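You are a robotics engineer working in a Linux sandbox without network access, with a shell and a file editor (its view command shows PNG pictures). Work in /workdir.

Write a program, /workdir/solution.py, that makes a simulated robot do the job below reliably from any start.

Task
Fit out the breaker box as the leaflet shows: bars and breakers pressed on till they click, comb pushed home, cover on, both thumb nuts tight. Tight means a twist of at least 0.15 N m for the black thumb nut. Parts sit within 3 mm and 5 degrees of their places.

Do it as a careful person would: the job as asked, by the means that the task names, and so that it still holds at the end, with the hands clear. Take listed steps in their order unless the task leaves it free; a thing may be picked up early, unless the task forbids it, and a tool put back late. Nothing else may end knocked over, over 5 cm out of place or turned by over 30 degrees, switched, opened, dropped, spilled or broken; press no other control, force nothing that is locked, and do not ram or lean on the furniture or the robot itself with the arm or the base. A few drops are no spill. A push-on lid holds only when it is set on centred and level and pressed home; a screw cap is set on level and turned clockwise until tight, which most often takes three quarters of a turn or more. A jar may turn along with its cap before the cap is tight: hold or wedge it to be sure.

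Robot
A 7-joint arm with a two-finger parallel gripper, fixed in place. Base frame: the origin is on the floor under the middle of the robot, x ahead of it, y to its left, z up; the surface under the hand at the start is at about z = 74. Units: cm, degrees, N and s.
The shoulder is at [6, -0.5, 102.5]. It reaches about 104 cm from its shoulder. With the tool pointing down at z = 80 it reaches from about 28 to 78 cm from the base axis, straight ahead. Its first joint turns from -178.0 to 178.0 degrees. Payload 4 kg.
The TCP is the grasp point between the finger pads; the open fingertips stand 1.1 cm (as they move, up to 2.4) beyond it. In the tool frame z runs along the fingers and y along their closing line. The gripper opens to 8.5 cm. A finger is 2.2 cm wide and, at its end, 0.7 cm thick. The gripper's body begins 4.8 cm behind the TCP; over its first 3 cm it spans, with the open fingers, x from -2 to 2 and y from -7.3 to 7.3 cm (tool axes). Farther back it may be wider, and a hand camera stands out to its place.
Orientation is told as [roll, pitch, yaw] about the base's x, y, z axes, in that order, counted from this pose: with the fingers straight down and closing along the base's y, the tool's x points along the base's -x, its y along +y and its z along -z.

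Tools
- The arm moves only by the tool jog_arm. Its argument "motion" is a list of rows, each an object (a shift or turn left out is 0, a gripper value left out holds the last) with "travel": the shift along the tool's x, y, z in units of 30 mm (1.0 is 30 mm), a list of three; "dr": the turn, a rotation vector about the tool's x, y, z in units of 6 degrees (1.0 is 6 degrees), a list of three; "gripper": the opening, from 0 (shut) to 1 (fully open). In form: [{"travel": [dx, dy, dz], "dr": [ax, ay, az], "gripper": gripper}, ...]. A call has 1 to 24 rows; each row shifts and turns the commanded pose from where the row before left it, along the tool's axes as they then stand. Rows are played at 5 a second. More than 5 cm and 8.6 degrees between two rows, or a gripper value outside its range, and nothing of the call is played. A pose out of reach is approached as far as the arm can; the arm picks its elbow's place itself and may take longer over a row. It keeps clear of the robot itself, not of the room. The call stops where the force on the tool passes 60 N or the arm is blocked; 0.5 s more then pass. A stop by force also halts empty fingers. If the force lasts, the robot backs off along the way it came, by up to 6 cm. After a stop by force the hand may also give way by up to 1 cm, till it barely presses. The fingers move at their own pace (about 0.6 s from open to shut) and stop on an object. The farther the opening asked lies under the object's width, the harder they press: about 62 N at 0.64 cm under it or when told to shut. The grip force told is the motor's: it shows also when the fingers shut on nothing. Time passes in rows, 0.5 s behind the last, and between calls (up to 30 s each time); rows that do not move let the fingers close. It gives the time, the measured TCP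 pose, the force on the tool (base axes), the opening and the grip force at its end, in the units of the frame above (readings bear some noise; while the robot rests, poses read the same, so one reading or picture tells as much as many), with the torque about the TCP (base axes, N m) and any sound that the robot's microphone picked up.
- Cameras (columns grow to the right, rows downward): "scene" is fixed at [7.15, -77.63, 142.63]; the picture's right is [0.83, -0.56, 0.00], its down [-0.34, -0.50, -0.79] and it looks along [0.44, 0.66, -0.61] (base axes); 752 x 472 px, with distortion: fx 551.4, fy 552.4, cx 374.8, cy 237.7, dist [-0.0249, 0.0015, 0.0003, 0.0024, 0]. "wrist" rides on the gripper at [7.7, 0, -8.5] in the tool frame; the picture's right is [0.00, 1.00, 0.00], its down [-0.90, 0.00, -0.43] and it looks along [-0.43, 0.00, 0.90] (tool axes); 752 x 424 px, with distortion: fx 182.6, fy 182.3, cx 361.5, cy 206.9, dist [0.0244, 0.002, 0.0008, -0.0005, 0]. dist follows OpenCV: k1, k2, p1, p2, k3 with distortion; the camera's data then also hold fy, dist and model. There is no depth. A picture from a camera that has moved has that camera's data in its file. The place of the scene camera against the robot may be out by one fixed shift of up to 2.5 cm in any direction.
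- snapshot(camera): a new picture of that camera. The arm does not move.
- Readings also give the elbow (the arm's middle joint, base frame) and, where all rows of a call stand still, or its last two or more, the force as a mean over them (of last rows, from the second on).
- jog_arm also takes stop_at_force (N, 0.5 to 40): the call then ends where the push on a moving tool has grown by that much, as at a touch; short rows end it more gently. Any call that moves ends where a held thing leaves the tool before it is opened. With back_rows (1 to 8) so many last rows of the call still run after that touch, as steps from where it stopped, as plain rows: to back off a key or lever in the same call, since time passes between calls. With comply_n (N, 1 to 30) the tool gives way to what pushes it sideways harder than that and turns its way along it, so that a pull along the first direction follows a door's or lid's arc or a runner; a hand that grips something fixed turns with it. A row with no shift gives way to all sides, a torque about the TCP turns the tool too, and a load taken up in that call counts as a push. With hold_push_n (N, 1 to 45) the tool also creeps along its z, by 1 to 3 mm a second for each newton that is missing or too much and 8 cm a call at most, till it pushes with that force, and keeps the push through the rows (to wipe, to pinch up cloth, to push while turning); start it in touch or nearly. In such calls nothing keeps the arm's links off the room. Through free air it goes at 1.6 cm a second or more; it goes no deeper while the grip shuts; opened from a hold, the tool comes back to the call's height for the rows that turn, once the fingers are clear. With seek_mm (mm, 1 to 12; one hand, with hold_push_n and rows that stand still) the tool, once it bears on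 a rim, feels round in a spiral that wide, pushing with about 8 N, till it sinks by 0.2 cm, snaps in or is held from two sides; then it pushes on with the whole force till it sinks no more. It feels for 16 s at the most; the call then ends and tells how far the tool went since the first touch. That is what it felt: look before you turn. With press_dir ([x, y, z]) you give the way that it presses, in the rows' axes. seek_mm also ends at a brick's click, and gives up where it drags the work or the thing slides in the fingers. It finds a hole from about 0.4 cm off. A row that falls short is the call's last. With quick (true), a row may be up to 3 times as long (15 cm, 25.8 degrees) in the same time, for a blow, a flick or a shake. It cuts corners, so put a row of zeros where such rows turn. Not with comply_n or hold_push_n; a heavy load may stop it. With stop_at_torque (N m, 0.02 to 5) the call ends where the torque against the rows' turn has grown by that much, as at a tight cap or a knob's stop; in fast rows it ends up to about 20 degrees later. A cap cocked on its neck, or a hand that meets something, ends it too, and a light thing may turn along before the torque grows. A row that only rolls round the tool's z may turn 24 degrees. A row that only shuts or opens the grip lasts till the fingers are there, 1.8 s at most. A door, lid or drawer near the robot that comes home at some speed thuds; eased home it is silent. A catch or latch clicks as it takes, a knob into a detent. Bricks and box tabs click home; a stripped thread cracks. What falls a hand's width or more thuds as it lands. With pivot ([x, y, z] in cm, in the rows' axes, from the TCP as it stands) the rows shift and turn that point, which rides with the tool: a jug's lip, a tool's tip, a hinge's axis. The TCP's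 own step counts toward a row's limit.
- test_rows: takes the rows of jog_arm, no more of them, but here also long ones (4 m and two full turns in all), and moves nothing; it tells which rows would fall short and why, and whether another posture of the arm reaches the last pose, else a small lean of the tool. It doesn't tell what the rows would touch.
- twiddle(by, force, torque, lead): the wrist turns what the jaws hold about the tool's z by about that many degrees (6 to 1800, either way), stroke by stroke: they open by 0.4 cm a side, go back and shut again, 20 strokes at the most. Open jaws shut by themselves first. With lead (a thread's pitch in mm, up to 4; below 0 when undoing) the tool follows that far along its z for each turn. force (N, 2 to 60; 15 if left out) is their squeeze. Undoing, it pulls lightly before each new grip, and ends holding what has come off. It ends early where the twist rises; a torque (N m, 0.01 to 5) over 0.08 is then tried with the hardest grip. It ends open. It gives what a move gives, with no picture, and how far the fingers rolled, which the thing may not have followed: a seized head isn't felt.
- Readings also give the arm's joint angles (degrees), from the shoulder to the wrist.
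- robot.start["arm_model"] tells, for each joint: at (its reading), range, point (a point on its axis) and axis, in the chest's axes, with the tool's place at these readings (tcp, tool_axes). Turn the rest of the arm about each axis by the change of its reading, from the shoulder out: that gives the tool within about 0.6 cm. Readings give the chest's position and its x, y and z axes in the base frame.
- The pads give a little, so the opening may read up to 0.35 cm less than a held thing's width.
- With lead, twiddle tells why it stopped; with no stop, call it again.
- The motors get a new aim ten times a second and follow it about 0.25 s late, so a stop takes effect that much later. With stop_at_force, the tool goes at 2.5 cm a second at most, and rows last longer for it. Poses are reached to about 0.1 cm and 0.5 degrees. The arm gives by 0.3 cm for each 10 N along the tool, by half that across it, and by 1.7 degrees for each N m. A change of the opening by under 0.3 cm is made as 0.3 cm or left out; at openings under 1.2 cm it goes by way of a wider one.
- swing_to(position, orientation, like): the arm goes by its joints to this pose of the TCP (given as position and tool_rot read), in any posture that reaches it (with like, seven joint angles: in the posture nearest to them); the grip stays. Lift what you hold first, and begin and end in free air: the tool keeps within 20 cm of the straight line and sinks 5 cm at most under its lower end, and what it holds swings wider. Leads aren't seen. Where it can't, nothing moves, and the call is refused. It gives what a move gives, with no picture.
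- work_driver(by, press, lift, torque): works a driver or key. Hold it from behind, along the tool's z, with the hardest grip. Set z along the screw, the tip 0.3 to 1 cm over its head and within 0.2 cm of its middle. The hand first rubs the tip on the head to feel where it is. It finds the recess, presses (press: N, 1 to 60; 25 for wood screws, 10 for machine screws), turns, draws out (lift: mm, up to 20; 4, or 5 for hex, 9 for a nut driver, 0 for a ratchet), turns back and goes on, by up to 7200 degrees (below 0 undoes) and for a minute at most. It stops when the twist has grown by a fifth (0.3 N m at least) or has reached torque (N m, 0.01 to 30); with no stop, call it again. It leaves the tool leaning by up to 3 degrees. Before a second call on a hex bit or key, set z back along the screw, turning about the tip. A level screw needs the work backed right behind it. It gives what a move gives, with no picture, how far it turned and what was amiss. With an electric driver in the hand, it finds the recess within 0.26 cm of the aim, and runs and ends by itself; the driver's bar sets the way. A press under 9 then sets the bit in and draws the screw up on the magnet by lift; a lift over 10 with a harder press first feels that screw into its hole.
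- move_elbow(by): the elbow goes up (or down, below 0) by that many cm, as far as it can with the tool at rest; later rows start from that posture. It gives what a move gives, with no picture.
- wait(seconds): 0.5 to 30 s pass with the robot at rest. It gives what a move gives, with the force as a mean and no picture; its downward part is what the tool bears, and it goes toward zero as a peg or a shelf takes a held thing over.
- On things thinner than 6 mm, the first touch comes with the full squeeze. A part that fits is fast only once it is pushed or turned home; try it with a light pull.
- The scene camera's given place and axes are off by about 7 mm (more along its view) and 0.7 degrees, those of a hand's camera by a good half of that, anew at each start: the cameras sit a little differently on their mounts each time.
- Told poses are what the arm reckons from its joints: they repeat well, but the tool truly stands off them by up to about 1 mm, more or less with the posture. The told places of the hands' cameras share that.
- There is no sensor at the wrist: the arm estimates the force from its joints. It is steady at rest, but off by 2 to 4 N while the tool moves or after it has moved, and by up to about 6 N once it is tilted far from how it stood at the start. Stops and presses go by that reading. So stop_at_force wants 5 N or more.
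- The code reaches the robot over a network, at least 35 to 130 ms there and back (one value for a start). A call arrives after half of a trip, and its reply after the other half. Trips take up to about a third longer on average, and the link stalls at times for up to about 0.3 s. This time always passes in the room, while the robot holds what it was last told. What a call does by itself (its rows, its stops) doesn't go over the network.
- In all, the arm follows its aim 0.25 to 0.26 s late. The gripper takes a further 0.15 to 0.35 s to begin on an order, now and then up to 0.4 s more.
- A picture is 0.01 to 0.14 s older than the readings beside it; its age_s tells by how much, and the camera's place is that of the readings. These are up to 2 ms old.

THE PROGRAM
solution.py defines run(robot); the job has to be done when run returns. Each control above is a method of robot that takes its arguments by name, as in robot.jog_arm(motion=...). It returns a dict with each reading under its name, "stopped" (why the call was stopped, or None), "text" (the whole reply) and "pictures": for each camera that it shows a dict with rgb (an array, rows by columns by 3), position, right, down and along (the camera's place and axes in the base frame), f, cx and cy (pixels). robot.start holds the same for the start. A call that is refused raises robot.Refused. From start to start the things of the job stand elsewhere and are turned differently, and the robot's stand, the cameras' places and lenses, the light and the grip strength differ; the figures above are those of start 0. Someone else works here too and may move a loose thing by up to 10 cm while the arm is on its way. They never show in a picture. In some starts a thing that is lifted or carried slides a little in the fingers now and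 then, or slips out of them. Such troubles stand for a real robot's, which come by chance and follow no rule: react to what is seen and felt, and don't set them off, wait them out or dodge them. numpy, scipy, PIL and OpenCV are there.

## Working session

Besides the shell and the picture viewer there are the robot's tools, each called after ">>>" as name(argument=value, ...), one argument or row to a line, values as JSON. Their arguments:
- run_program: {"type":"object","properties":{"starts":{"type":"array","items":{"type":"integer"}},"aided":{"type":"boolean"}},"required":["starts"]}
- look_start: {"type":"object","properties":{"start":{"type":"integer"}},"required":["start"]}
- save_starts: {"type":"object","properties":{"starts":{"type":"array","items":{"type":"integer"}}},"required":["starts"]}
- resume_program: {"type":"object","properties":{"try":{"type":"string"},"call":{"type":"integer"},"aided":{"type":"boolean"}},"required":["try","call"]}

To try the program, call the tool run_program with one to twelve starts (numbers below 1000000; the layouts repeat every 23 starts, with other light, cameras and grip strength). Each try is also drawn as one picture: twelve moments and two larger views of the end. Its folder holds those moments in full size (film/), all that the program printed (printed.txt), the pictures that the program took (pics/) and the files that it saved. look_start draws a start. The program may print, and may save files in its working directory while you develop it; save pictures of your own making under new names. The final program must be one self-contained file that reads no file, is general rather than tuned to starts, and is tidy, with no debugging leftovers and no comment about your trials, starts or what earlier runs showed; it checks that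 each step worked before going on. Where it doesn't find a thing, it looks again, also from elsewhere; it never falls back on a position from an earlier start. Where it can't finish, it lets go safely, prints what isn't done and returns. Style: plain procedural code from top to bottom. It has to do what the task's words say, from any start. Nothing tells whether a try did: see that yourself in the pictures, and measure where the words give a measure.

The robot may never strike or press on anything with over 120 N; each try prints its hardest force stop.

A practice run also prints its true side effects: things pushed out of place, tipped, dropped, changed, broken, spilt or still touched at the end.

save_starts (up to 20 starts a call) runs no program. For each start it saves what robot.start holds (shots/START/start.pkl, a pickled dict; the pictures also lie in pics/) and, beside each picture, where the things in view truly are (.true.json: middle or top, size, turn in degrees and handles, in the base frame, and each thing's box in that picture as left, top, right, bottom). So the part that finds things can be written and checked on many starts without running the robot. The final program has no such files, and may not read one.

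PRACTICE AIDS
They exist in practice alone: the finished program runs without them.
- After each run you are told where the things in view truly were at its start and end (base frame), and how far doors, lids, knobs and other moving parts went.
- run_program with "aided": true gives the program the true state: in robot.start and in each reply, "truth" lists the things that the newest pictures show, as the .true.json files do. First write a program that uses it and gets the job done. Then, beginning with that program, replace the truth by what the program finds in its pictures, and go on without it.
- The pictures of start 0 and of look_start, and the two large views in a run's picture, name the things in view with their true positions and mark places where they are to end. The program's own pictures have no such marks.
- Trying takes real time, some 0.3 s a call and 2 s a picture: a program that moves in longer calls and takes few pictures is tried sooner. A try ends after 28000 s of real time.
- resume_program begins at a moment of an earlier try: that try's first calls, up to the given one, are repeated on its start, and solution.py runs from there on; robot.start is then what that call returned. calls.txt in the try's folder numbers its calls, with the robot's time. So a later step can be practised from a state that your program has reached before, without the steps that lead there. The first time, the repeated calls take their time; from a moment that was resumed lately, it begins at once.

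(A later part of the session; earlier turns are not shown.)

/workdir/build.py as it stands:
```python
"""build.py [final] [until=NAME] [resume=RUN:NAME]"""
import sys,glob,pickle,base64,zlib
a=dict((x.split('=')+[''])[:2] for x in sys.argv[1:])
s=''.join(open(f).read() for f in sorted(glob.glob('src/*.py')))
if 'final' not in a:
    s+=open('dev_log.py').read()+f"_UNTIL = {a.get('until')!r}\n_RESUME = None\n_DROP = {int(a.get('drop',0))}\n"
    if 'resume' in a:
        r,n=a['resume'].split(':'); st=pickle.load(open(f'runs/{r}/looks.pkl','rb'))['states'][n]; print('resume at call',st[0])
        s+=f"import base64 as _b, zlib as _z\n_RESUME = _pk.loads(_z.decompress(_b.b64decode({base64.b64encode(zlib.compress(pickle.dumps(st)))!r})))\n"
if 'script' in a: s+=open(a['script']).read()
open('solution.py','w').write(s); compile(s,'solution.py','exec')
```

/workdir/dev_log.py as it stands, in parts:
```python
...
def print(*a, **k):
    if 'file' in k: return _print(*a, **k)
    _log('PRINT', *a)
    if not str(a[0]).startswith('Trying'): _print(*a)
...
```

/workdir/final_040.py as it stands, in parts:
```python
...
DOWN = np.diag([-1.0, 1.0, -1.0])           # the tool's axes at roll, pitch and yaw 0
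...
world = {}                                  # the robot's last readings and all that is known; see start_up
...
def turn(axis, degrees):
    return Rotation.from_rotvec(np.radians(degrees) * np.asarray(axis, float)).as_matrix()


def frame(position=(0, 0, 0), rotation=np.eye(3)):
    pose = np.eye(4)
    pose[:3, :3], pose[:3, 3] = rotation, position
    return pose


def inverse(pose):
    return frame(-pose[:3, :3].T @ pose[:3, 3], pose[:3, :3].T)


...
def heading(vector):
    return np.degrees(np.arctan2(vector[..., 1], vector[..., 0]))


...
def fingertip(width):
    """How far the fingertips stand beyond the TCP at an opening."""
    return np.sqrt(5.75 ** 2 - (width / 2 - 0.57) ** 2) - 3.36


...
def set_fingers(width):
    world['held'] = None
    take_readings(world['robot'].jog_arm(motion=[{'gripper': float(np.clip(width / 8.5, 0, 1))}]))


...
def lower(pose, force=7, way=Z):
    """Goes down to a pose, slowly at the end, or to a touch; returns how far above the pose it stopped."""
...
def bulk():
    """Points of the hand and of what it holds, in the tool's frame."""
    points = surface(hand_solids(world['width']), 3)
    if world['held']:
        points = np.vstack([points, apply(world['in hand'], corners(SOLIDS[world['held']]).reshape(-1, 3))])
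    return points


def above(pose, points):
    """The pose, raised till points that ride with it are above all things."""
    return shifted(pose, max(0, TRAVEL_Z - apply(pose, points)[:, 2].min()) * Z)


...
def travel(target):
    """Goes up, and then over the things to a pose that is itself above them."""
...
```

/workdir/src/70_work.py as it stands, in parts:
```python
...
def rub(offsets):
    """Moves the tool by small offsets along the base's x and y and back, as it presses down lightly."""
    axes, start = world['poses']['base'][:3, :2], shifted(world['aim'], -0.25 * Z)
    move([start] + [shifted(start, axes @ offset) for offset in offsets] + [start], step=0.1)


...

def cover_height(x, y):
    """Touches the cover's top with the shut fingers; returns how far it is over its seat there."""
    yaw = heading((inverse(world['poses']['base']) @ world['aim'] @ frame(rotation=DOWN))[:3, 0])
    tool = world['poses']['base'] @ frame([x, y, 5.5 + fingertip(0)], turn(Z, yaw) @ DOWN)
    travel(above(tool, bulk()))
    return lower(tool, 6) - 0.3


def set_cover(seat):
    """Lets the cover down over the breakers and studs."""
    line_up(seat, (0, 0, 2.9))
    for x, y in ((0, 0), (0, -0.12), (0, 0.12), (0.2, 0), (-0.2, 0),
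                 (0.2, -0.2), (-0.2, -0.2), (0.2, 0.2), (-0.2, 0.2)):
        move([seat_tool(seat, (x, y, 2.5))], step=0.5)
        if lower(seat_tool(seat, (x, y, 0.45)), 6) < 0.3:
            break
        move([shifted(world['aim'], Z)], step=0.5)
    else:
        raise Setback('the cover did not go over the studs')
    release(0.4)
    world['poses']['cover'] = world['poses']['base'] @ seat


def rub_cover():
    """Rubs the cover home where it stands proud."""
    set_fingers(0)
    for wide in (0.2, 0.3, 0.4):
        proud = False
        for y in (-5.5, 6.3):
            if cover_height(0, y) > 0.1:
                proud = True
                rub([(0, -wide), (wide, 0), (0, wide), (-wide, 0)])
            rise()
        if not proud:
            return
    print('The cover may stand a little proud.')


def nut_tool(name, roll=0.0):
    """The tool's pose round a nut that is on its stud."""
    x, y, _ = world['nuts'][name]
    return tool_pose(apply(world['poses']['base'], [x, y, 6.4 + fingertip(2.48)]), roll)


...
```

View /workdir/v/a.png

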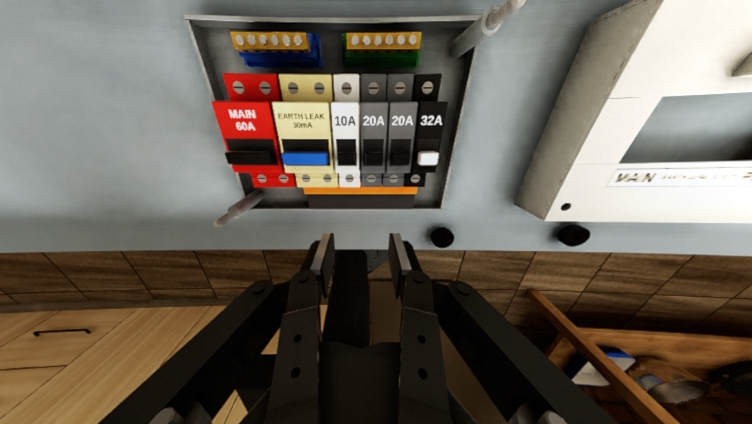

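```bash
cd /workdir; for d in runs/037_* runs/041_*; do echo "$d $(grep -h COMB $d/log.txt | head -1 | sed 's/.*base \[\([0-9.]*\).*/\1/') $(sed -n '/===== cover/,/===== first nut/p' $d/log.txt | tac | sed '/shut 0/q' | tac | grep 'lower\|rub' | awk '{printf "%s %s F%s; ", $3, ($3=="rub"?$5:$4), $8}' | cut -c1-170)"; done
```

```text
runs/037_start66 66.3 lower 0.52 F2; rub -0.01 F-2; lower 0.35 F3; lower 0.50 F3; rub -0.20 F-2; lower 0.34 F6; lower 0.35 F3; lower 0.35 F2; 
runs/037_start74 63.5 lower 0.51 F2; rub 0.01 F-1; lower 0.39 F2; lower 0.53 F2; rub -0.19 F-0; lower 0.39 F2; lower 0.37 F2; lower 0.36 F2; 
runs/037_start77  
runs/037_start78 63.5 lower 0.46 F1; rub 0.01 F-3; lower 0.31 F2; lower 0.47 F1; rub -0.20 F-0; lower 0.29 F4; lower 0.30 F1; lower 0.28 F4; 
runs/037_start79 58.5 lower 0.51 F2; rub -0.02 F-2; lower 0.36 F5; lower 0.48 F2; rub -0.16 F2; lower 0.35 F3; lower 0.32 F3; lower 0.34 F3; 
runs/037_start81  
runs/037_start82 63.5 lower 0.49 F3; rub -0.02 F1; lower 0.30 F1; lower 0.46 F3; rub -0.15 F-0; lower 0.27 F2; lower 0.29 F2; lower 0.27 F2; 
runs/037_start84 62.0 lower 0.49 F-0; rub -0.18 F2; lower 0.31 F4; lower 0.32 F1; lower 0.30 F4; 
runs/037_start87 58.5 lower 0.49 F0; rub 0.01 F-0; lower 0.33 F0; lower 0.50 F-0; rub -0.18 F1; lower 0.33 F-1; lower 0.33 F0; lower 0.31 F0; 
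runs/037_start88 54.4 lower 0.31 F1; lower 0.31 F2; 
runs/037_start90 68.5 lower 0.46 F0; rub -0.01 F-2; lower 0.28 F4; lower 0.44 F1; rub -0.17 F0; lower 0.27 F4; lower 0.26 F1; lower 0.29 F2; 
runs/037_start91 58.5 lower 0.48 F1; rub -0.17 F1; lower 0.31 F3; lower 0.30 F2; lower 0.30 F4; 
runs/041_start122 60.5 lower 0.50 F0; rub -0.12 F2; lower 0.38 F1; lower 0.38 F1; lower 0.37 F2; 
runs/041_start123 68.5 lower 0.49 F1; rub -0.02 F-2; lower 0.33 F4; lower 0.48 F0; rub -0.18 F-2; lower 0.29 F4; lower 0.33 F5; lower 0.30 F5; 
runs/041_start124 63.5 lower 0.48 F1; rub 0.00 F2; lower 0.36 F5; lower 0.47 F1; rub -0.15 F4; lower 0.30 F1; lower 0.32 F2; lower 0.32 F2; 
runs/041_start125 58.5 lower 0.49 F1; rub -0.19 F0; lower 0.30 F1; lower 0.32 F2; lower 0.31 F0; 
runs/041_start126 68.3 lower 0.30 F5; lower 0.28 F4; 
runs/041_start127 57.1 lower 0.25 F0; lower 0.24 F1; 
runs/041_start128 63.5 lower 0.48 F2; rub -0.18 F2; lower 0.31 F5; lower 0.30 F2; lower 0.30 F5; 
runs/041_start129 68.5 lower 0.46 F2; rub 0.01 F-1; lower 0.31 F4; lower 0.46 F2; rub -0.16 F0; lower 0.29 F1; lower 0.30 F3; lower 0.29 F2; 
runs/041_start130 62.0 lower 0.47 F2; rub 0.00 F2; lower 0.28 F2; lower 0.46 F2; rub -0.16 F2; lower 0.28 F1; lower 0.29 F1; lower 0.28 F4; 
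runs/041_start131 67.8 lower 0.46 F1; rub 0.01 F3; lower 0.30 F-1; lower 0.48 F-0; rub -0.21 F2; lower 0.29 F-0; lower 0.29 F-2; lower 0.28 F4; 
runs/041_start132 58.2 lower 0.50 F1; rub -0.19 F1; lower 0.29 F5; lower 0.30 F1; lower 0.33 F1; 
runs/041_start139 67.5 lower 0.46 F1; rub 0.00 F-2; lower 0.30 F3; lower 0.47 F0; rub -0.18 F0; lower 0.28 F3; lower 0.28 F0; lower 0.27 F4; 
```

```bash
cd /workdir; cp -r src src_1440; python - <<'E'
import re
p='src/70_work.py'; s=open(p).read()
old1=s[s.index('def cover_height(x, y):'):s.index('def set_cover(seat):')]
new1='''def touch_cover(y):
    """Touches the cover's top with the shut fingers; returns how far it is over its seat there."""
    yaw = heading((inverse(world['poses']['base']) @ world['aim'] @ frame(rotation=DOWN))[:3, 0])
    tool = world['poses']['base'] @ frame([0, y, 5.5 + fingertip(0)], turn(Z, yaw) @ DOWN)
    travel(above(tool, bulk()))
    return lower(tool, 6) - 0.3


'''
old2=s[s.index('def rub_cover():'):s.index('def nut_tool(')]
new2='''def rub_cover():
    """Rubs the cover home, forward most of all, since its front wall may rest on the comb's shelf."""
    set_fingers(0)
    higher = -5.5
    for wide in (0.2, 0.25, 0.3, 0.35):
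        touch_cover(higher)
        rub([(0, -2 * wide), (wide, 0), (0, wide), (-wide, 0)])
        front, back = touch_cover(-5.5), touch_cover(6.3)
        if max(front, back) < 0.15 and abs(front - back) < 0.08:
            return
        higher = -5.5 if front > back else 6.3
    print('The cover stands a little proud.')


'''
open(p,'w').write(s.replace(old1,new1).replace(old2,new2))
E
grep -n "cover_height" src/*.py dev_log.py fake.py; export OMP_NUM_THREADS=1 OPENBLAS_NUM_THREADS=1; python build.py; timeout 550 python fake.py 24 | tail -5; sed -n '/===== cover/,/===== first nut/p' /tmp/fk/log.txt | cut -c1-140 | tail -14; tail -3 /tmp/fk/log.txt | cut -c1-200
```

```text
 349   385 GRIP cover w1.4 h0 at 61 -46 81 t8 r-44 > seat t8 r98
 353   390 look#49 True cover q0.67/394 d[0.01 -0.07 0.00 /-0.0 0.0 0.1] 
 355   393 lower 0.00 F 0 0 0 xy 0.00 -0.00
 356   394 shut 1.4
 360   401 look#50 True cover* q0.77/393 d[0.00 0.02 -0.00 /0.1 -0.0 0.0]  | base q0.87/198 d[-0.00 0.00 -0.00 /0.0 -0.0 -0.0] 
 362   404 lower 0.00 F 0 0 0 xy 0.00 0.00
 364   405 look#51 True cover* q0.79/391 d[-0.00 -0.00 -0.00 /0.0 0.0 -0.0]  | base q0.87/180 d[-0.01 0.01 0.00 /0.0 0.0 0.1] 
 367   408 lower 0.00 F 0 0 0 xy 0.00 0.00
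 370   410 shut 0.0
 372   414 lower -0.00 F 0 0 0 xy -0.00 -0.00
 373   418 rub z -0.25 F 0 0 0
 376   422 lower -0.00 F 0 0 0 xy 0.00 -0.00
 379   427 lower -0.00 F 0 0 0 xy 0.00 0.00
 379   427 ===== first nut
 465   499 lower 0.00 F 0 0 0 xy -0.00 0.00
 468   500 twiddle {'by': 1080, 'lead': 1, 'torque': 0.3} rose to the torque asked for None None [60.821044596861014, 0.7453784734784871, 82.74127145044669] [0.0, 0.0, -179.2978597611258] [0, 0, 0]
 471   503 END real 149 cpu 150
```

>>> run_program(
  starts=[146,154,156,157,160,161,162,163,164,165,166,168],
  aided=true,
)

```text
start 146: the program ran to its end; ended at 1385 s after 589 calls; force stops 0; side effects: none; picture: runs/044_start146/film.png
truly, at the start (base frame, cm): breaker box base middle [68.5, 1.0, 77.8], turned -90.0 degrees; orange comb busbar middle [61.8, 49.6, 74.8], turned -93.0 degrees; breaker box cover middle [66.3, -33.8, 76.7], turned -95.0 degrees; red main switch middle [71.9, 18.0, 77.5], turned -95.0 degrees; earth leakage unit middle [71.8, 26.5, 77.5], turned -95.0 degrees; white breaker middle [60.4, 26.8, 77.5], turned -102.0 degrees; grey breaker middle [59.5, 18.0, 77.5], turned -82.0 degrees; grey breaker middle [60.7, 36.1, 77.5], turned -76.0 degrees; black breaker middle [59.9, 22.2, 77.5], turned -93.0 degrees; blue neutral bar middle [56.0, 46.5, 74.7], turned -122.0 degrees; green earth bar middle [69.7, 40.1, 74.7], turned -10.0 degrees; black thumb nut middle [56.8, 10.3, 74.7], turned 165.0 degrees; black thumb nut middle [71.3, -15.5, 74.7], turned 109.0 degrees
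truly, at the end (base frame, cm): breaker box base middle [68.5, 1.0, 77.8], turned -90.0 degrees; breaker box cover middle [68.4, 1.0, 78.5], turned -90.0 degrees; red main switch middle [68.5, 6.5, 78.3], turned -90.0 degrees; earth leakage unit middle [68.5, 2.8, 78.3], turned -90.0 degrees; white breaker middle [68.5, 0.1, 78.3], turned -90.0 degrees; grey breaker middle [68.5, -3.6, 78.3], turned -90.0 degrees; grey breaker middle [68.5, -1.8, 78.3], turned -90.0 degrees; black breaker middle [68.5, -5.5, 78.3], turned -90.0 degrees; black thumb nut middle [74.9, -8.7, 80.5], turned 41.0 degrees; black thumb nut middle [62.1, 10.7, 80.5], turned -180.0 degrees; leaflet middle [88.8, 1.4, 87.3], turned -90.0 degrees

start 154: the program ran to its end; ended at 1249 s after 522 calls; force stops 0; side effects: none; picture: runs/044_start154/film.png
truly, at the start (base frame, cm): breaker box base middle [68.5, -9.0, 77.8], turned -90.0 degrees; orange comb busbar middle [71.9, 28.5, 74.8], turned 104.0 degrees; breaker box cover middle [66.3, -40.4, 76.7], turned -78.0 degrees; red main switch middle [71.6, 11.5, 77.5], turned -92.0 degrees; earth leakage unit middle [63.1, 36.0, 75.8], turned -149.0 degrees; white breaker middle [66.3, 19.2, 77.5], turned -89.0 degrees; grey breaker middle [67.4, 5.7, 77.5], turned -90.0 degrees; grey breaker middle [62.0, 23.5, 77.5], turned -90.0 degrees; black breaker middle [60.1, 9.8, 77.5], turned -96.0 degrees; blue neutral bar middle [67.6, 41.4, 74.7], turned 16.0 degrees; green earth bar middle [57.9, 17.4, 74.7], turned -97.0 degrees; black thumb nut middle [61.3, -24.4, 74.7], turned 116.0 degrees; black thumb nut middle [71.4, -23.5, 74.7], turned 124.0 degrees; leaflet middle [87.4, -9.0, 87.3], turned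 -90.0 degrees
truly, at the end (base frame, cm): breaker box base middle [67.6, -8.9, 77.8], turned -90.0 degrees; breaker box cover middle [67.5, -8.9, 78.5], turned -90.0 degrees; red main switch middle [67.6, -3.4, 78.3], turned -90.0 degrees; earth leakage unit middle [67.6, -7.1, 78.3], turned -90.0 degrees; white breaker middle [67.6, -9.9, 78.3], turned -90.0 degrees; grey breaker middle [67.6, -11.7, 78.3], turned -90.0 degrees; grey breaker middle [67.6, -13.6, 78.3], turned -90.0 degrees; black breaker middle [67.6, -15.4, 78.3], turned -90.0 degrees; black thumb nut middle [61.2, 0.8, 80.5], turned -151.0 degrees; black thumb nut middle [74.0, -18.7, 80.5], turned -146.0 degrees; leaflet middle [87.4, -9.0, 87.3], turned -90.0 degrees

start 156: the program ran to its end; ended at 822 s after 450 calls; force stops 0; side effects: none; picture: runs/044_start156/film.png
truly, at the start (base frame, cm): breaker box base middle [58.5, 1.0, 77.8], turned -90.0 degrees; orange comb busbar middle [64.0, 42.3, 74.8], turned -82.0 degrees; breaker box cover middle [56.0, -37.9, 76.7], turned -90.0 degrees; red main switch middle [62.2, 16.7, 77.5], turned -84.0 degrees; earth leakage unit middle [62.3, 23.0, 77.5], turned -99.0 degrees; white breaker middle [55.5, 28.7, 77.5], turned -95.0 degrees; grey breaker middle [50.9, 15.9, 77.5], turned -76.0 degrees; grey breaker middle [53.1, 33.4, 77.5], turned -91.0 degrees; black breaker middle [51.1, 23.9, 77.5], turned -96.0 degrees; blue neutral bar middle [53.2, 53.5, 74.7], turned 82.0 degrees; green earth bar middle [55.0, 38.5, 74.7], turned 145.0 degrees; black thumb nut middle [51.9, -18.7, 74.7], turned -32.0 degrees; black thumb nut middle [46.8, 6.8, 74.7], turned 130.0 degrees; leaflet middle [77.4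, 1.0, 87.3], turned -90.0 degrees
truly, at the end (base frame, cm): breaker box base middle [58.5, 1.0, 77.8], turned -90.0 degrees; orange comb busbar middle [69.7, 43.4, 75.1], turned -81.0 degrees; breaker box cover middle [56.0, -37.9, 76.7], turned -90.0 degrees; red main switch middle [58.5, 6.6, 78.3], turned -90.0 degrees; earth leakage unit middle [58.5, 2.9, 78.3], turned -90.0 degrees; white breaker middle [58.5, 0.1, 78.3], turned -90.0 degrees; grey breaker middle [58.5, -1.8, 78.3], turned -90.0 degrees; grey breaker middle [58.5, -3.6, 78.3], turned -90.0 degrees; black breaker middle [58.5, -5.5, 78.3], turned -90.0 degrees; blue neutral bar middle [64.7, 5.5, 76.3], turned 90.0 degrees; green earth bar middle [64.7, -2.5, 76.3], turned 90.0 degrees; black thumb nut middle [51.9, -18.7, 74.7], turned -32.0 degrees; black thumb nut middle [46.8, 6.8, 74.7], turned 130.0 degrees; leaflet middle [77.6, 46.0, 87.3], turned 90.0 degrees
Stopped: no way to take the comb
Not done: comb, cover, first nut, second nut

start 157: the program ran to its end; ended at 880 s after 486 calls; force stops 0; side effects: none; picture: runs/044_start157/film.png
truly, at the start (base frame, cm): breaker box base middle [54.4, -9.5, 77.8], turned 95.0 degrees; orange comb busbar middle [64.1, 28.3, 74.8], turned -86.0 degrees; breaker box cover middle [55.4, -42.7, 76.7], turned -82.0 degrees; red main switch middle [62.5, 7.2, 77.5], turned -77.0 degrees; earth leakage unit middle [62.0, 13.8, 77.5], turned -86.0 degrees; white breaker middle [52.1, 17.6, 77.5], turned -90.0 degrees; grey breaker middle [49.5, 8.8, 77.5], turned -87.0 degrees; grey breaker middle [55.9, 23.3, 77.5], turned -90.0 degrees; black breaker middle [51.9, 13.8, 77.5], turned -88.0 degrees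; blue neutral bar middle [48.1, 25.6, 74.7], turned -88.0 degrees; green earth bar middle [58.7, 36.4, 74.7], turned -103.0 degrees; black thumb nut middle [50.4, -27.7, 74.7], turned -81.0 degrees; black thumb nut middle [63.5, -24.6, 74.7], turned -145.0 degrees; leaflet middle [78.6, -8.1, 87.3], turned -89.0 degrees
truly, at the end (base frame, cm): breaker box base middle [54.4, -9.5, 77.8], turned 95.0 degrees; breaker box cover middle [54.5, -9.6, 78.5], turned 95.0 degrees; red main switch middle [54.8, -15.0, 78.3], turned 95.0 degrees; earth leakage unit middle [54.5, -11.3, 78.3], turned 95.0 degrees; white breaker middle [54.3, -8.6, 78.3], turned 95.0 degrees; grey breaker middle [54.0, -4.9, 78.3], turned 95.0 degrees; grey breaker middle [54.2, -6.7, 78.3], turned 94.0 degrees; black breaker middle [53.9, -3.0, 78.3], turned 95.0 degrees; black thumb nut middle [50.4, -27.7, 74.7], turned -81.0 degrees; black thumb nut middle [57.9, -21.3, 75.2], turned -6.0 degrees; leaflet middle [78.6, -8.1, 87.3], turned -89.0 degrees; leaflet middle [77.6, -54.0, 87.3], turned 90.0 degrees
Stopped: no way to take the first nut
Not done: first nut, second nut

start 160: the program ran to its end; ended at 1349 s after 577 calls; force stops 0; side effects: none; picture: runs/044_start160/film.png
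truly, at the start (base frame, cm): breaker box base middle [58.5, -9.0, 77.8], turned -90.0 degrees; orange comb busbar middle [53.2, 44.2, 74.8], turned -43.0 degrees; breaker box cover middle [58.5, -40.0, 76.7], turned -90.0 degrees; red main switch middle [62.0, 8.7, 77.5], turned -79.0 degrees; earth leakage unit middle [61.2, 22.3, 75.8], turned 126.0 degrees; white breaker middle [51.1, 19.9, 77.5], turned -85.0 degrees; grey breaker middle [51.3, 8.1, 77.5], turned -97.0 degrees; grey breaker middle [49.6, 24.1, 77.5], turned -95.0 degrees; black breaker middle [51.6, 13.2, 77.5], turned -89.0 degrees; blue neutral bar middle [48.9, 30.2, 74.7], turned 160.0 degrees; green earth bar middle [63.6, 33.2, 74.7], turned 95.0 degrees; black thumb nut middle [44.3, -8.7, 74.7], turned 60.0 degrees; black thumb nut middle [54.9, -25.8, 74.7], turned -25.0 degrees; leaflet middle [77.4, -9.0, 87.3], turned -90.0 degrees
truly, at the end (base frame, cm): breaker box base middle [58.5, -9.0, 77.8], turned -90.0 degrees; breaker box cover middle [58.5, -8.9, 78.5], turned -90.0 degrees; red main switch middle [58.5, -3.5, 78.3], turned -90.0 degrees; earth leakage unit middle [58.5, -7.2, 78.3], turned -90.0 degrees; white breaker middle [58.5, -9.9, 78.3], turned -90.0 degrees; grey breaker middle [58.5, -11.8, 78.3], turned -90.0 degrees; grey breaker middle [58.5, -13.6, 78.3], turned -90.0 degrees; black breaker middle [58.5, -15.5, 78.3], turned -90.0 degrees; black thumb nut middle [64.9, -18.7, 80.5], turned 152.0 degrees; black thumb nut middle [52.1, 0.7, 80.5], turned 70.0 degrees; leaflet middle [77.4, -9.0, 87.3], turned -90.0 degrees

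start 161: the program ran to its end; ended at 1141 s after 484 calls; force stops 0; side effects: none; picture: runs/044_start161/film.png
truly, at the start (base frame, cm): breaker box base middle [57.6, -17.8, 77.8], turned -94.0 degrees; orange comb busbar middle [49.7, 29.7, 74.8], turned -12.0 degrees; breaker box cover middle [58.5, -45.0, 76.7], turned -90.0 degrees; red main switch middle [62.0, 2.4, 77.5], turned -86.0 degrees; earth leakage unit middle [61.7, 9.8, 77.5], turned -82.0 degrees; white breaker middle [49.8, 12.1, 77.5], turned -96.0 degrees; grey breaker middle [54.5, -3.2, 77.5], turned -84.0 degrees; grey breaker middle [51.7, 22.1, 77.5], turned -92.0 degrees; black breaker middle [50.9, 5.8, 77.5], turned -90.0 degrees; blue neutral bar middle [62.5, 33.3, 74.7], turned 179.0 degrees; green earth bar middle [60.8, 22.9, 74.7], turned -112.0 degrees; black thumb nut middle [45.4, -26.1, 74.7], turned 73.0 degrees; black thumb nut middle [47.2, -33.2, 74.7], turned 113.0 degrees
truly, at the end (base frame, cm): breaker box base middle [57.6, -17.8, 77.8], turned -94.0 degrees; breaker box cover middle [57.6, -17.7, 78.5], turned -94.0 degrees; red main switch middle [58.0, -12.2, 78.3], turned -94.0 degrees; earth leakage unit middle [57.8, -15.9, 78.3], turned -94.0 degrees; white breaker middle [57.6, -18.7, 78.4], turned -94.0 degrees; grey breaker middle [57.3, -22.4, 78.3], turned -94.0 degrees; grey breaker middle [57.5, -20.5, 78.4], turned -94.0 degrees; black breaker middle [57.2, -24.2, 78.3], turned -94.0 degrees; black thumb nut middle [63.4, -27.8, 80.5], turned -58.0 degrees; black thumb nut middle [51.9, -7.7, 80.5], turned -170.0 degrees; leaflet middle [77.4, -14.0, 87.3], turned -90.0 degrees

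start 162: the program ran to its end; ended at 1211 s after 499 calls; force stops 0; side effects: none; picture: runs/044_start162/film.png
truly, at the start (base frame, cm): breaker box base middle [68.5, -9.0, 77.8], turned -90.0 degrees; orange comb busbar middle [75.0, 29.0, 74.8], turned -93.0 degrees; breaker box cover middle [65.2, -45.8, 76.7], turned 100.0 degrees; red main switch middle [71.9, 8.6, 77.5], turned -94.0 degrees; earth leakage unit middle [73.5, 15.0, 77.5], turned -90.0 degrees; white breaker middle [60.7, 17.4, 77.5], turned -93.0 degrees; grey breaker middle [60.2, 7.7, 77.5], turned -80.0 degrees; grey breaker middle [63.0, 23.8, 77.5], turned -118.0 degrees; black breaker middle [62.2, 12.7, 77.5], turned -89.0 degrees; blue neutral bar middle [56.3, -1.4, 74.7], turned 68.0 degrees; green earth bar middle [68.6, 36.5, 74.7], turned -147.0 degrees; black thumb nut middle [56.0, -11.3, 74.7], turned 175.0 degrees; black thumb nut middle [67.5, -24.9, 74.7], turned 18.0 degrees
truly, at the end (base frame, cm): breaker box base middle [67.7, -9.0, 77.8], turned -90.0 degrees; breaker box cover middle [67.7, -8.9, 78.5], turned -90.0 degrees; red main switch middle [67.7, -3.4, 78.3], turned -90.0 degrees; earth leakage unit middle [67.7, -7.1, 78.3], turned -90.0 degrees; white breaker middle [67.7, -9.9, 78.3], turned -90.0 degrees; grey breaker middle [67.7, -11.7, 78.3], turned -90.0 degrees; grey breaker middle [67.8, -13.6, 78.3], turned -90.0 degrees; black breaker middle [67.8, -15.4, 78.3], turned -90.0 degrees; black thumb nut middle [74.2, -18.6, 80.5], turned 62.0 degrees; black thumb nut middle [61.3, 0.7, 80.5], turned 116.0 degrees; leaflet middle [87.4, -9.0, 87.3], turned -90.0 degrees

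start 163: the program ran to its end; ended at 1197 s after 475 calls; force stops 0; side effects: none; picture: runs/044_start163/film.png
truly, at the start (base frame, cm): breaker box base middle [53.5, 1.0, 77.8], turned -90.0 degrees; orange comb busbar middle [58.2, 36.5, 74.8], turned -86.0 degrees; breaker box cover middle [51.4, -38.7, 76.7], turned -86.0 degrees; red main switch middle [57.1, 17.2, 77.5], turned -88.0 degrees; earth leakage unit middle [57.1, 24.6, 77.5], turned -85.0 degrees; white breaker middle [44.8, 29.5, 77.5], turned -91.0 degrees; grey breaker middle [45.9, 16.9, 77.5], turned -93.0 degrees; grey breaker middle [47.1, 34.3, 77.5], turned -72.0 degrees; black breaker middle [45.7, 22.7, 77.5], turned -89.0 degrees; blue neutral bar middle [46.0, 44.1, 74.7], turned -108.0 degrees; green earth bar middle [54.8, 48.7, 74.7], turned 16.0 degrees; black thumb nut middle [44.3, -16.4, 74.7], turned 40.0 degrees; black thumb nut middle [39.0, -0.1, 74.7], turned 177.0 degrees
truly, at the end (base frame, cm): breaker box base middle [53.5, 1.0, 77.8], turned -90.0 degrees; breaker box cover middle [53.5, 1.0, 78.5], turned -90.0 degrees; red main switch middle [53.5, 6.5, 78.3], turned -90.0 degrees; earth leakage unit middle [53.5, 2.8, 78.3], turned -90.0 degrees; white breaker middle [53.5, 0.1, 78.3], turned -90.0 degrees; grey breaker middle [53.4, -3.6, 78.3], turned -90.0 degrees; grey breaker middle [53.5, -1.8, 78.3], turned -90.0 degrees; black breaker middle [53.4, -5.5, 78.3], turned -90.0 degrees; black thumb nut middle [47.1, 10.7, 80.5], turned 132.0 degrees; black thumb nut middle [59.8, -8.8, 80.5], turned -83.0 degrees; leaflet middle [72.4, 1.0, 87.3], turned -90.0 degrees

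start 164: the program ran to its end; ended at 1356 s after 548 calls; force stops 0; side effects: none; picture: runs/044_start164/film.png
truly, at the start (base frame, cm): breaker box base middle [62.6, -10.0, 77.8], turned -91.0 degrees; orange comb busbar middle [67.4, 39.4, 74.8], turned -106.0 degrees; breaker box cover middle [62.1, -42.1, 76.7], turned -92.0 degrees; red main switch middle [67.5, 9.4, 77.5], turned -76.0 degrees; earth leakage unit middle [67.7, 22.9, 75.8], turned -117.0 degrees; white breaker middle [55.8, 19.9, 77.5], turned -90.0 degrees; grey breaker middle [56.9, 6.2, 77.5], turned -77.0 degrees; grey breaker middle [54.1, 27.7, 77.5], turned -88.0 degrees; black breaker middle [55.5, 11.9, 77.5], turned -100.0 degrees; blue neutral bar middle [60.1, 35.3, 74.7], turned 81.0 degrees; green earth bar middle [57.2, 43.9, 74.7], turned 98.0 degrees; black thumb nut middle [50.6, -5.3, 74.7], turned 37.0 degrees; black thumb nut middle [67.9, -27.8, 74.7], turned -87.0 degrees; leaflet middle [82.4, -9.0, 87.3], turned -90.0 degrees
truly, at the end (base frame, cm): breaker box base middle [62.6, -10.0, 77.8], turned -91.0 degrees; breaker box cover middle [62.5, -9.9, 78.5], turned -91.0 degrees; red main switch middle [62.7, -4.5, 78.3], turned -91.0 degrees; earth leakage unit middle [62.6, -8.2, 78.3], turned -91.0 degrees; white breaker middle [62.6, -11.0, 78.3], turned -91.0 degrees; grey breaker middle [62.5, -14.7, 78.3], turned -91.0 degrees; grey breaker middle [62.5, -12.8, 78.3], turned -91.0 degrees; black breaker middle [62.5, -16.5, 78.3], turned -91.0 degrees; black thumb nut middle [68.8, -19.9, 80.5], turned -81.0 degrees; black thumb nut middle [56.3, -0.2, 80.5], turned -5.0 degrees; leaflet middle [82.4, -9.0, 87.3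], turned -90.0 degrees

start 165: the program ran to its end; ended at 1788 s after 769 calls; force stops 0; side effects: none; picture: runs/044_start165/film.png
truly, at the start (base frame, cm): breaker box base middle [67.2, -8.4, 77.8], turned -89.0 degrees; orange comb busbar middle [72.1, 30.3, 74.8], turned 90.0 degrees; breaker box cover middle [65.8, -45.7, 76.7], turned 81.0 degrees; red main switch middle [72.1, 8.7, 77.5], turned -98.0 degrees; earth leakage unit middle [72.3, 14.7, 77.5], turned -86.0 degrees; white breaker middle [59.6, 18.2, 77.5], turned -78.0 degrees; grey breaker middle [60.2, 7.1, 77.5], turned -84.0 degrees; grey breaker middle [60.6, 23.8, 77.5], turned -83.0 degrees; black breaker middle [61.6, 11.8, 77.5], turned -95.0 degrees; blue neutral bar middle [58.0, 37.5, 74.7], turned -161.0 degrees; green earth bar middle [63.8, 34.3, 75.1], turned -100.0 degrees; black thumb nut middle [64.2, -28.5, 74.7], turned -118.0 degrees; black thumb nut middle [69.7, -27.0, 74.7], turned -118.0 degrees; leaflet middle [87.7, -10.0, 87.3], turned -90.0 degrees
truly, at the end (base frame, cm): breaker box base middle [67.2, -8.4, 77.8], turned -89.0 degrees; breaker box cover middle [67.2, -8.4, 78.5], turned -89.0 degrees; red main switch middle [67.1, -2.9, 78.3], turned -89.0 degrees; earth leakage unit middle [67.2, -6.6, 78.3], turned -89.0 degrees; white breaker middle [67.2, -9.3, 78.3], turned -89.0 degrees; grey breaker middle [67.3, -11.2, 78.3], turned -89.0 degrees; grey breaker middle [67.3, -13.0, 78.3], turned -89.0 degrees; black breaker middle [67.3, -14.9, 78.3], turned -89.0 degrees; black thumb nut middle [60.7, 1.2, 80.5], turned -23.0 degrees; black thumb nut middle [73.8, -18.0, 80.5], turned -27.0 degrees; leaflet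 middle [87.7, -10.0, 87.3], turned -90.0 degrees

start 166: the program ran to its end; ended at 1485 s after 659 calls; force stops 0; side effects: none; picture: runs/044_start166/film.png
truly, at the start (base frame, cm): breaker box base middle [63.5, 6.0, 77.8], turned -90.0 degrees; orange comb busbar middle [67.4, 50.5, 74.8], turned -93.0 degrees; breaker box cover middle [59.4, -19.4, 76.7], turned -90.0 degrees; red main switch middle [65.0, 24.0, 75.8], turned 165.0 degrees; earth leakage unit middle [67.1, 32.4, 75.8], turned 60.0 degrees; white breaker middle [56.7, 33.7, 77.5], turned -73.0 degrees; grey breaker middle [56.7, 20.6, 77.5], turned -102.0 degrees; grey breaker middle [64.6, 40.6, 77.5], turned -67.0 degrees; black breaker middle [56.8, 26.3, 77.5], turned -83.0 degrees; blue neutral bar middle [55.2, 41.8, 74.7], turned 60.0 degrees; green earth bar middle [59.5, 52.6, 74.7], turned -60.0 degrees; black thumb nut middle [52.1, 4.7, 74.7], turned 166.0 degrees; black thumb nut middle [51.8, 14.1, 74.7], turned 3.0 degrees
truly, at the end (base frame, cm): breaker box base middle [63.5, 6.0, 77.8], turned -90.0 degrees; breaker box cover middle [63.4, 6.0, 78.5], turned -90.0 degrees; red main switch middle [63.5, 11.6, 78.3], turned -90.0 degrees; earth leakage unit middle [63.5, 7.9, 78.3], turned -90.0 degrees; white breaker middle [63.5, 5.1, 78.3], turned -90.0 degrees; grey breaker middle [63.5, 3.2, 78.3], turned -90.0 degrees; grey breaker middle [63.5, 1.4, 78.3], turned -90.0 degrees; black breaker middle [63.5, -0.5, 78.3], turned -90.0 degrees; black thumb nut middle [57.1, 15.7, 80.5], turned -95.0 degrees; black thumb nut middle [69.9, -3.7, 80.5], turned -123.0 degrees; leaflet middle [83.7, 4.9, 87.3], turned -91.0 degrees

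start 168: the program ran to its end; ended at 1245 s after 509 calls; force stops 0; side effects: none; picture: runs/044_start168/film.png
truly, at the start (base frame, cm): breaker box base middle [60.5, 0.9, 77.8], turned 81.0 degrees; orange comb busbar middle [67.7, 34.4, 74.8], turned -97.0 degrees; breaker box cover middle [63.5, -30.0, 76.7], turned -90.0 degrees; red main switch middle [68.4, 18.1, 77.5], turned -87.0 degrees; earth leakage unit middle [68.5, 25.0, 77.5], turned -90.0 degrees; white breaker middle [55.0, 28.3, 77.5], turned -83.0 degrees; grey breaker middle [57.1, 18.1, 77.5], turned -75.0 degrees; grey breaker middle [59.3, 33.9, 77.5], turned -71.0 degrees; black breaker middle [55.8, 23.7, 77.5], turned -81.0 degrees; blue neutral bar middle [62.0, 50.6, 74.7], turned 114.0 degrees; green earth bar middle [61.0, 41.3, 74.7], turned 167.0 degrees; black thumb nut middle [51.2, -14.8, 74.7], turned -114.0 degrees; black thumb nut middle [68.2, -15.6, 74.7], turned -85.0 degrees
truly, at the end (base frame, cm): breaker box base middle [60.5, 0.9, 77.8], turned 81.0 degrees; breaker box cover middle [60.6, 0.9, 78.5], turned 81.0 degrees; red main switch middle [59.6, -4.6, 78.3], turned 81.0 degrees; earth leakage unit middle [60.2, -0.9, 78.3], turned 81.0 degrees; white breaker middle [60.7, 1.8, 78.4], turned 82.0 degrees; grey breaker middle [61.2, 5.5, 78.3], turned 81.0 degrees; grey breaker middle [60.9, 3.7, 78.4], turned 81.0 degrees; black breaker middle [61.5, 7.3, 78.3], turned 81.0 degrees; black thumb nut middle [65.3, -9.7, 80.5], turned 142.0 degrees; black thumb nut middle [55.7, 11.5, 80.5], turned 179.0 degrees; leaflet middle [82.4, 1.0, 87.3], turned -90.0 degrees; leaflet middle [82.6, -44.0, 87.3], turned 90.0 degrees
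```

```bash
cd /workdir; sed -n '/===== comb/,$p' runs/044_start156/log.txt | cut -c1-210 | head -90
```

```text
 428   763 ===== comb
 430   763 GRIP comb w1.3 h0 at 64 42 77 t0 r64 > seat t0 r91
 435   770 look#62 True comb q0.68/39 d[-0.03 -0.02 -0.00 /0.0 0.0 -0.0] err[0.10 0.00 -0.00 -0]
 437   775 lower 0.00 F -0 0 1 xy -0.12 0.03
 438   776 shut 1.27
 439   778 STOP stopped in row 5: the held thing left the tool; the commanded pose is now the measured one [] [63.57, 42.31, 85.92] [30.5, 78.7, -82.6, 15.4, 80.0, 98.7, 51.9] [0.1, -0.6, 0.6]
 440   779 PRINT Trying again: it slipped out of the fingers
 440   779 SEARCH ['comb']
 449   790 scan#63:3 truth comb {(69.7, 43.4, 75.1): 0} in base ['-42.4 11.1 1.1']
 449   790 find comb q0.11 43.2 53.5 74.8 up -0 0 1 yaw 90
 449   790 fallen comb q0.71 70.0 43.3 74.8 up -0.0 0.0 -1.0
 449   790 PRINT Stopped: no way to take the comb
 449   790 PRINT Not done: comb, cover, first nut, second nut
 450   822 END real 1204 cpu 213
```

```bash
cd /workdir; sed -n '/===== first nut/,$p' runs/044_start157/log.txt | cut -c1-210 | head -70; for d in runs/044_*; do echo "$d $(sed -n '/===== cover/,/===== first nut/p' $d/log.txt | tac | sed '/shut 0/q' | tac | grep 'lower\|rub' | awk '{printf "%s %s; ", $3, ($3=="rub"?$5:$4)}' | cut -c1-170) $(grep -c 'PRINT' $d/log.txt)"; done
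```

```text
 393   683 ===== first nut
 396   684 GRIP first nut w2.5 h0 at 64 -25 77 t0 r-69 > seat t0 r21
 401   694 look#53 True first nut q0.75/20 d[0.07 0.01 0.00 /-0.0 0.0 0.0] err[0.14 0.11 -0.00]
 403   700 lower 0.01 F -0 3 1 xy 0.03 0.02
 404   701 shut 2.48
 406   704 STOP stopped in row 4: the held thing left the tool; the commanded pose is now the measured one [] [62.77, -22.95, 85.94] [-35.5, 54.2, -31.0, 62.2, 26.5, 70.0, -58.3] [1.9, 1.3, -0.5]
 407   705 PRINT Trying again: it slipped out of the fingers
 407   705 SEARCH ['first nut']
 416   714 scan#54:3 truth first nut {(66.2, -26.6, 74.7): 180} in base ['-18.0 -10.3 0.7']
 416   714 find first nut q0.61 66.0 -26.4 74.7 up 0 0 1 yaw 0
 416   714 fallen first nut q0.65 66.2 -26.5 74.7 up -0.0 0.0 -1.0
 418   714 GRIP first nut w2.5 h8 at 65 -27 77 t45 r51 > 56 -50 77 t45 r-63
 422   734 look#57 True first nut q0.81/20 d[0.01 0.01 -0.00 /0.0 -0.0 -0.0] err[0.05 0.12 0.00]
 424   741 lower -0.01 F -1 2 4 xy -0.00 0.02
 425   742 shut 2.48
 429   750 look#58 True first nut* q0.51/18 d[-0.01 -0.04 0.03 /0.0 0.0 0.0] err[0.05 -0.01 -0.05]
 430   755 lower 0.03 F 2 3 4 xy 0.03 0.02
 434   758 GRIP first nut w2.5 h8 at 55 -52 77 t45 r-122 > 55 -36 77 t45 r-87
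 438   767 look#59 True first nut q0.71/30 d[-0.10 -0.21 -0.00 /0.0 0.0 0.0] err[0.23 0.05 0.00]
 440   774 lower -0.07 F 0 3 3 xy 0.00 0.06
 441   775 shut 2.36
 445   781 look#60 True first nut* q0.62/33 d[0.00 0.03 0.03 /0.0 -0.0 0.0] err[-0.06 -0.05 -0.13]
 446   786 lower 0.06 F 2 4 4 xy 0.08 -0.02
 450   789 GRIP first nut w2.5 h8 at 54 -40 77 t35 r-84 > 55 -41 76 t55 r22
 454   798 look#61 True first nut q0.77/26 d[-0.26 0.00 -0.03 /0.0 0.4 -0.0] err[0.05 0.05 0.08]
 456   804 lower -0.03 F -2 2 0 xy -0.03 0.02
 457   805 shut 2.48
 461   812 look#62 True first nut* q0.70/22 d[0.04 -0.12 0.17 /0.0 0.0 0.0] err[0.11 0.00 0.16]
 462   818 lower 0.23 F 0 4 4 xy 0.03 -0.05
 466   820 GRIP first nut w2.5 h0 at 56 -41 77 t0 r51 > seat t0 r-99
 470   825 look#63 True first nut q0.71/20 d[0.02 0.00 0.00 /0.0 0.0 0.0] err[0.05 0.12 0.00]
 472   831 lower -0.02 F -1 2 2 xy 0.02 -0.02
 473   832 shut 2.48
 475   838 STOP stopped in row 19: the held thing left the tool; the commanded pose is now the measured one [] [60.75, -22.5, 85.96] [-28.7, 48.3, -12.6, 68.7, 10.5, 63.9, -77.9] [-1.3, 1.9, 1.0]
 476   839 PRINT Trying again: it slipped out of the fingers
 476   839 SEARCH ['first nut']
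 485   848 scan#64:3 truth first nut {(57.9, -21.3, 75.2): 90} in base ['-12.0 -2.4 1.2']
 485   848 find first nut q0.59 58.0 -20.9 74.7 up 0 0 1 yaw 8
 485   848 fallen first nut q0.56 58.0 -21.3 75.3 up 0.0 1.0 0.0
 485   848 PRINT Stopped: no way to take the first nut
 485   848 PRINT Not done: first nut, second nut
 486   880 END real 1270 cpu 204
runs/044_start146 lower 0.46; rub -0.17; lower 0.32; lower 0.30;  5
runs/044_start154 lower 0.50; rub -0.17; lower 0.32; lower 0.31;  1
runs/044_start156  6
runs/044_start157 lower 0.48; rub -0.14; lower 0.33; lower 0.30;  5
runs/044_start160 lower 0.31; rub -0.02; lower 0.31; lower 0.30;  2
runs/044_start161 lower 0.34; rub -0.01; lower 0.35; lower 0.34;  0
runs/044_start162 lower 0.47; rub -0.20; lower 0.28; lower 0.27;  0
runs/044_start163 lower 0.46; rub -0.15; lower 0.31; lower 0.31;  1
runs/044_start164 lower 0.47; rub -0.16; lower 0.31; lower 0.32;  1
runs/044_start165 lower 0.48; rub -0.17; lower 0.31; lower 0.30;  2
runs/044_start166 lower 0.45; rub -0.16; lower 0.28; lower 0.27;  3
runs/044_start168 lower 0.30; rub 0.00; lower 0.30; lower 0.28;  0
```

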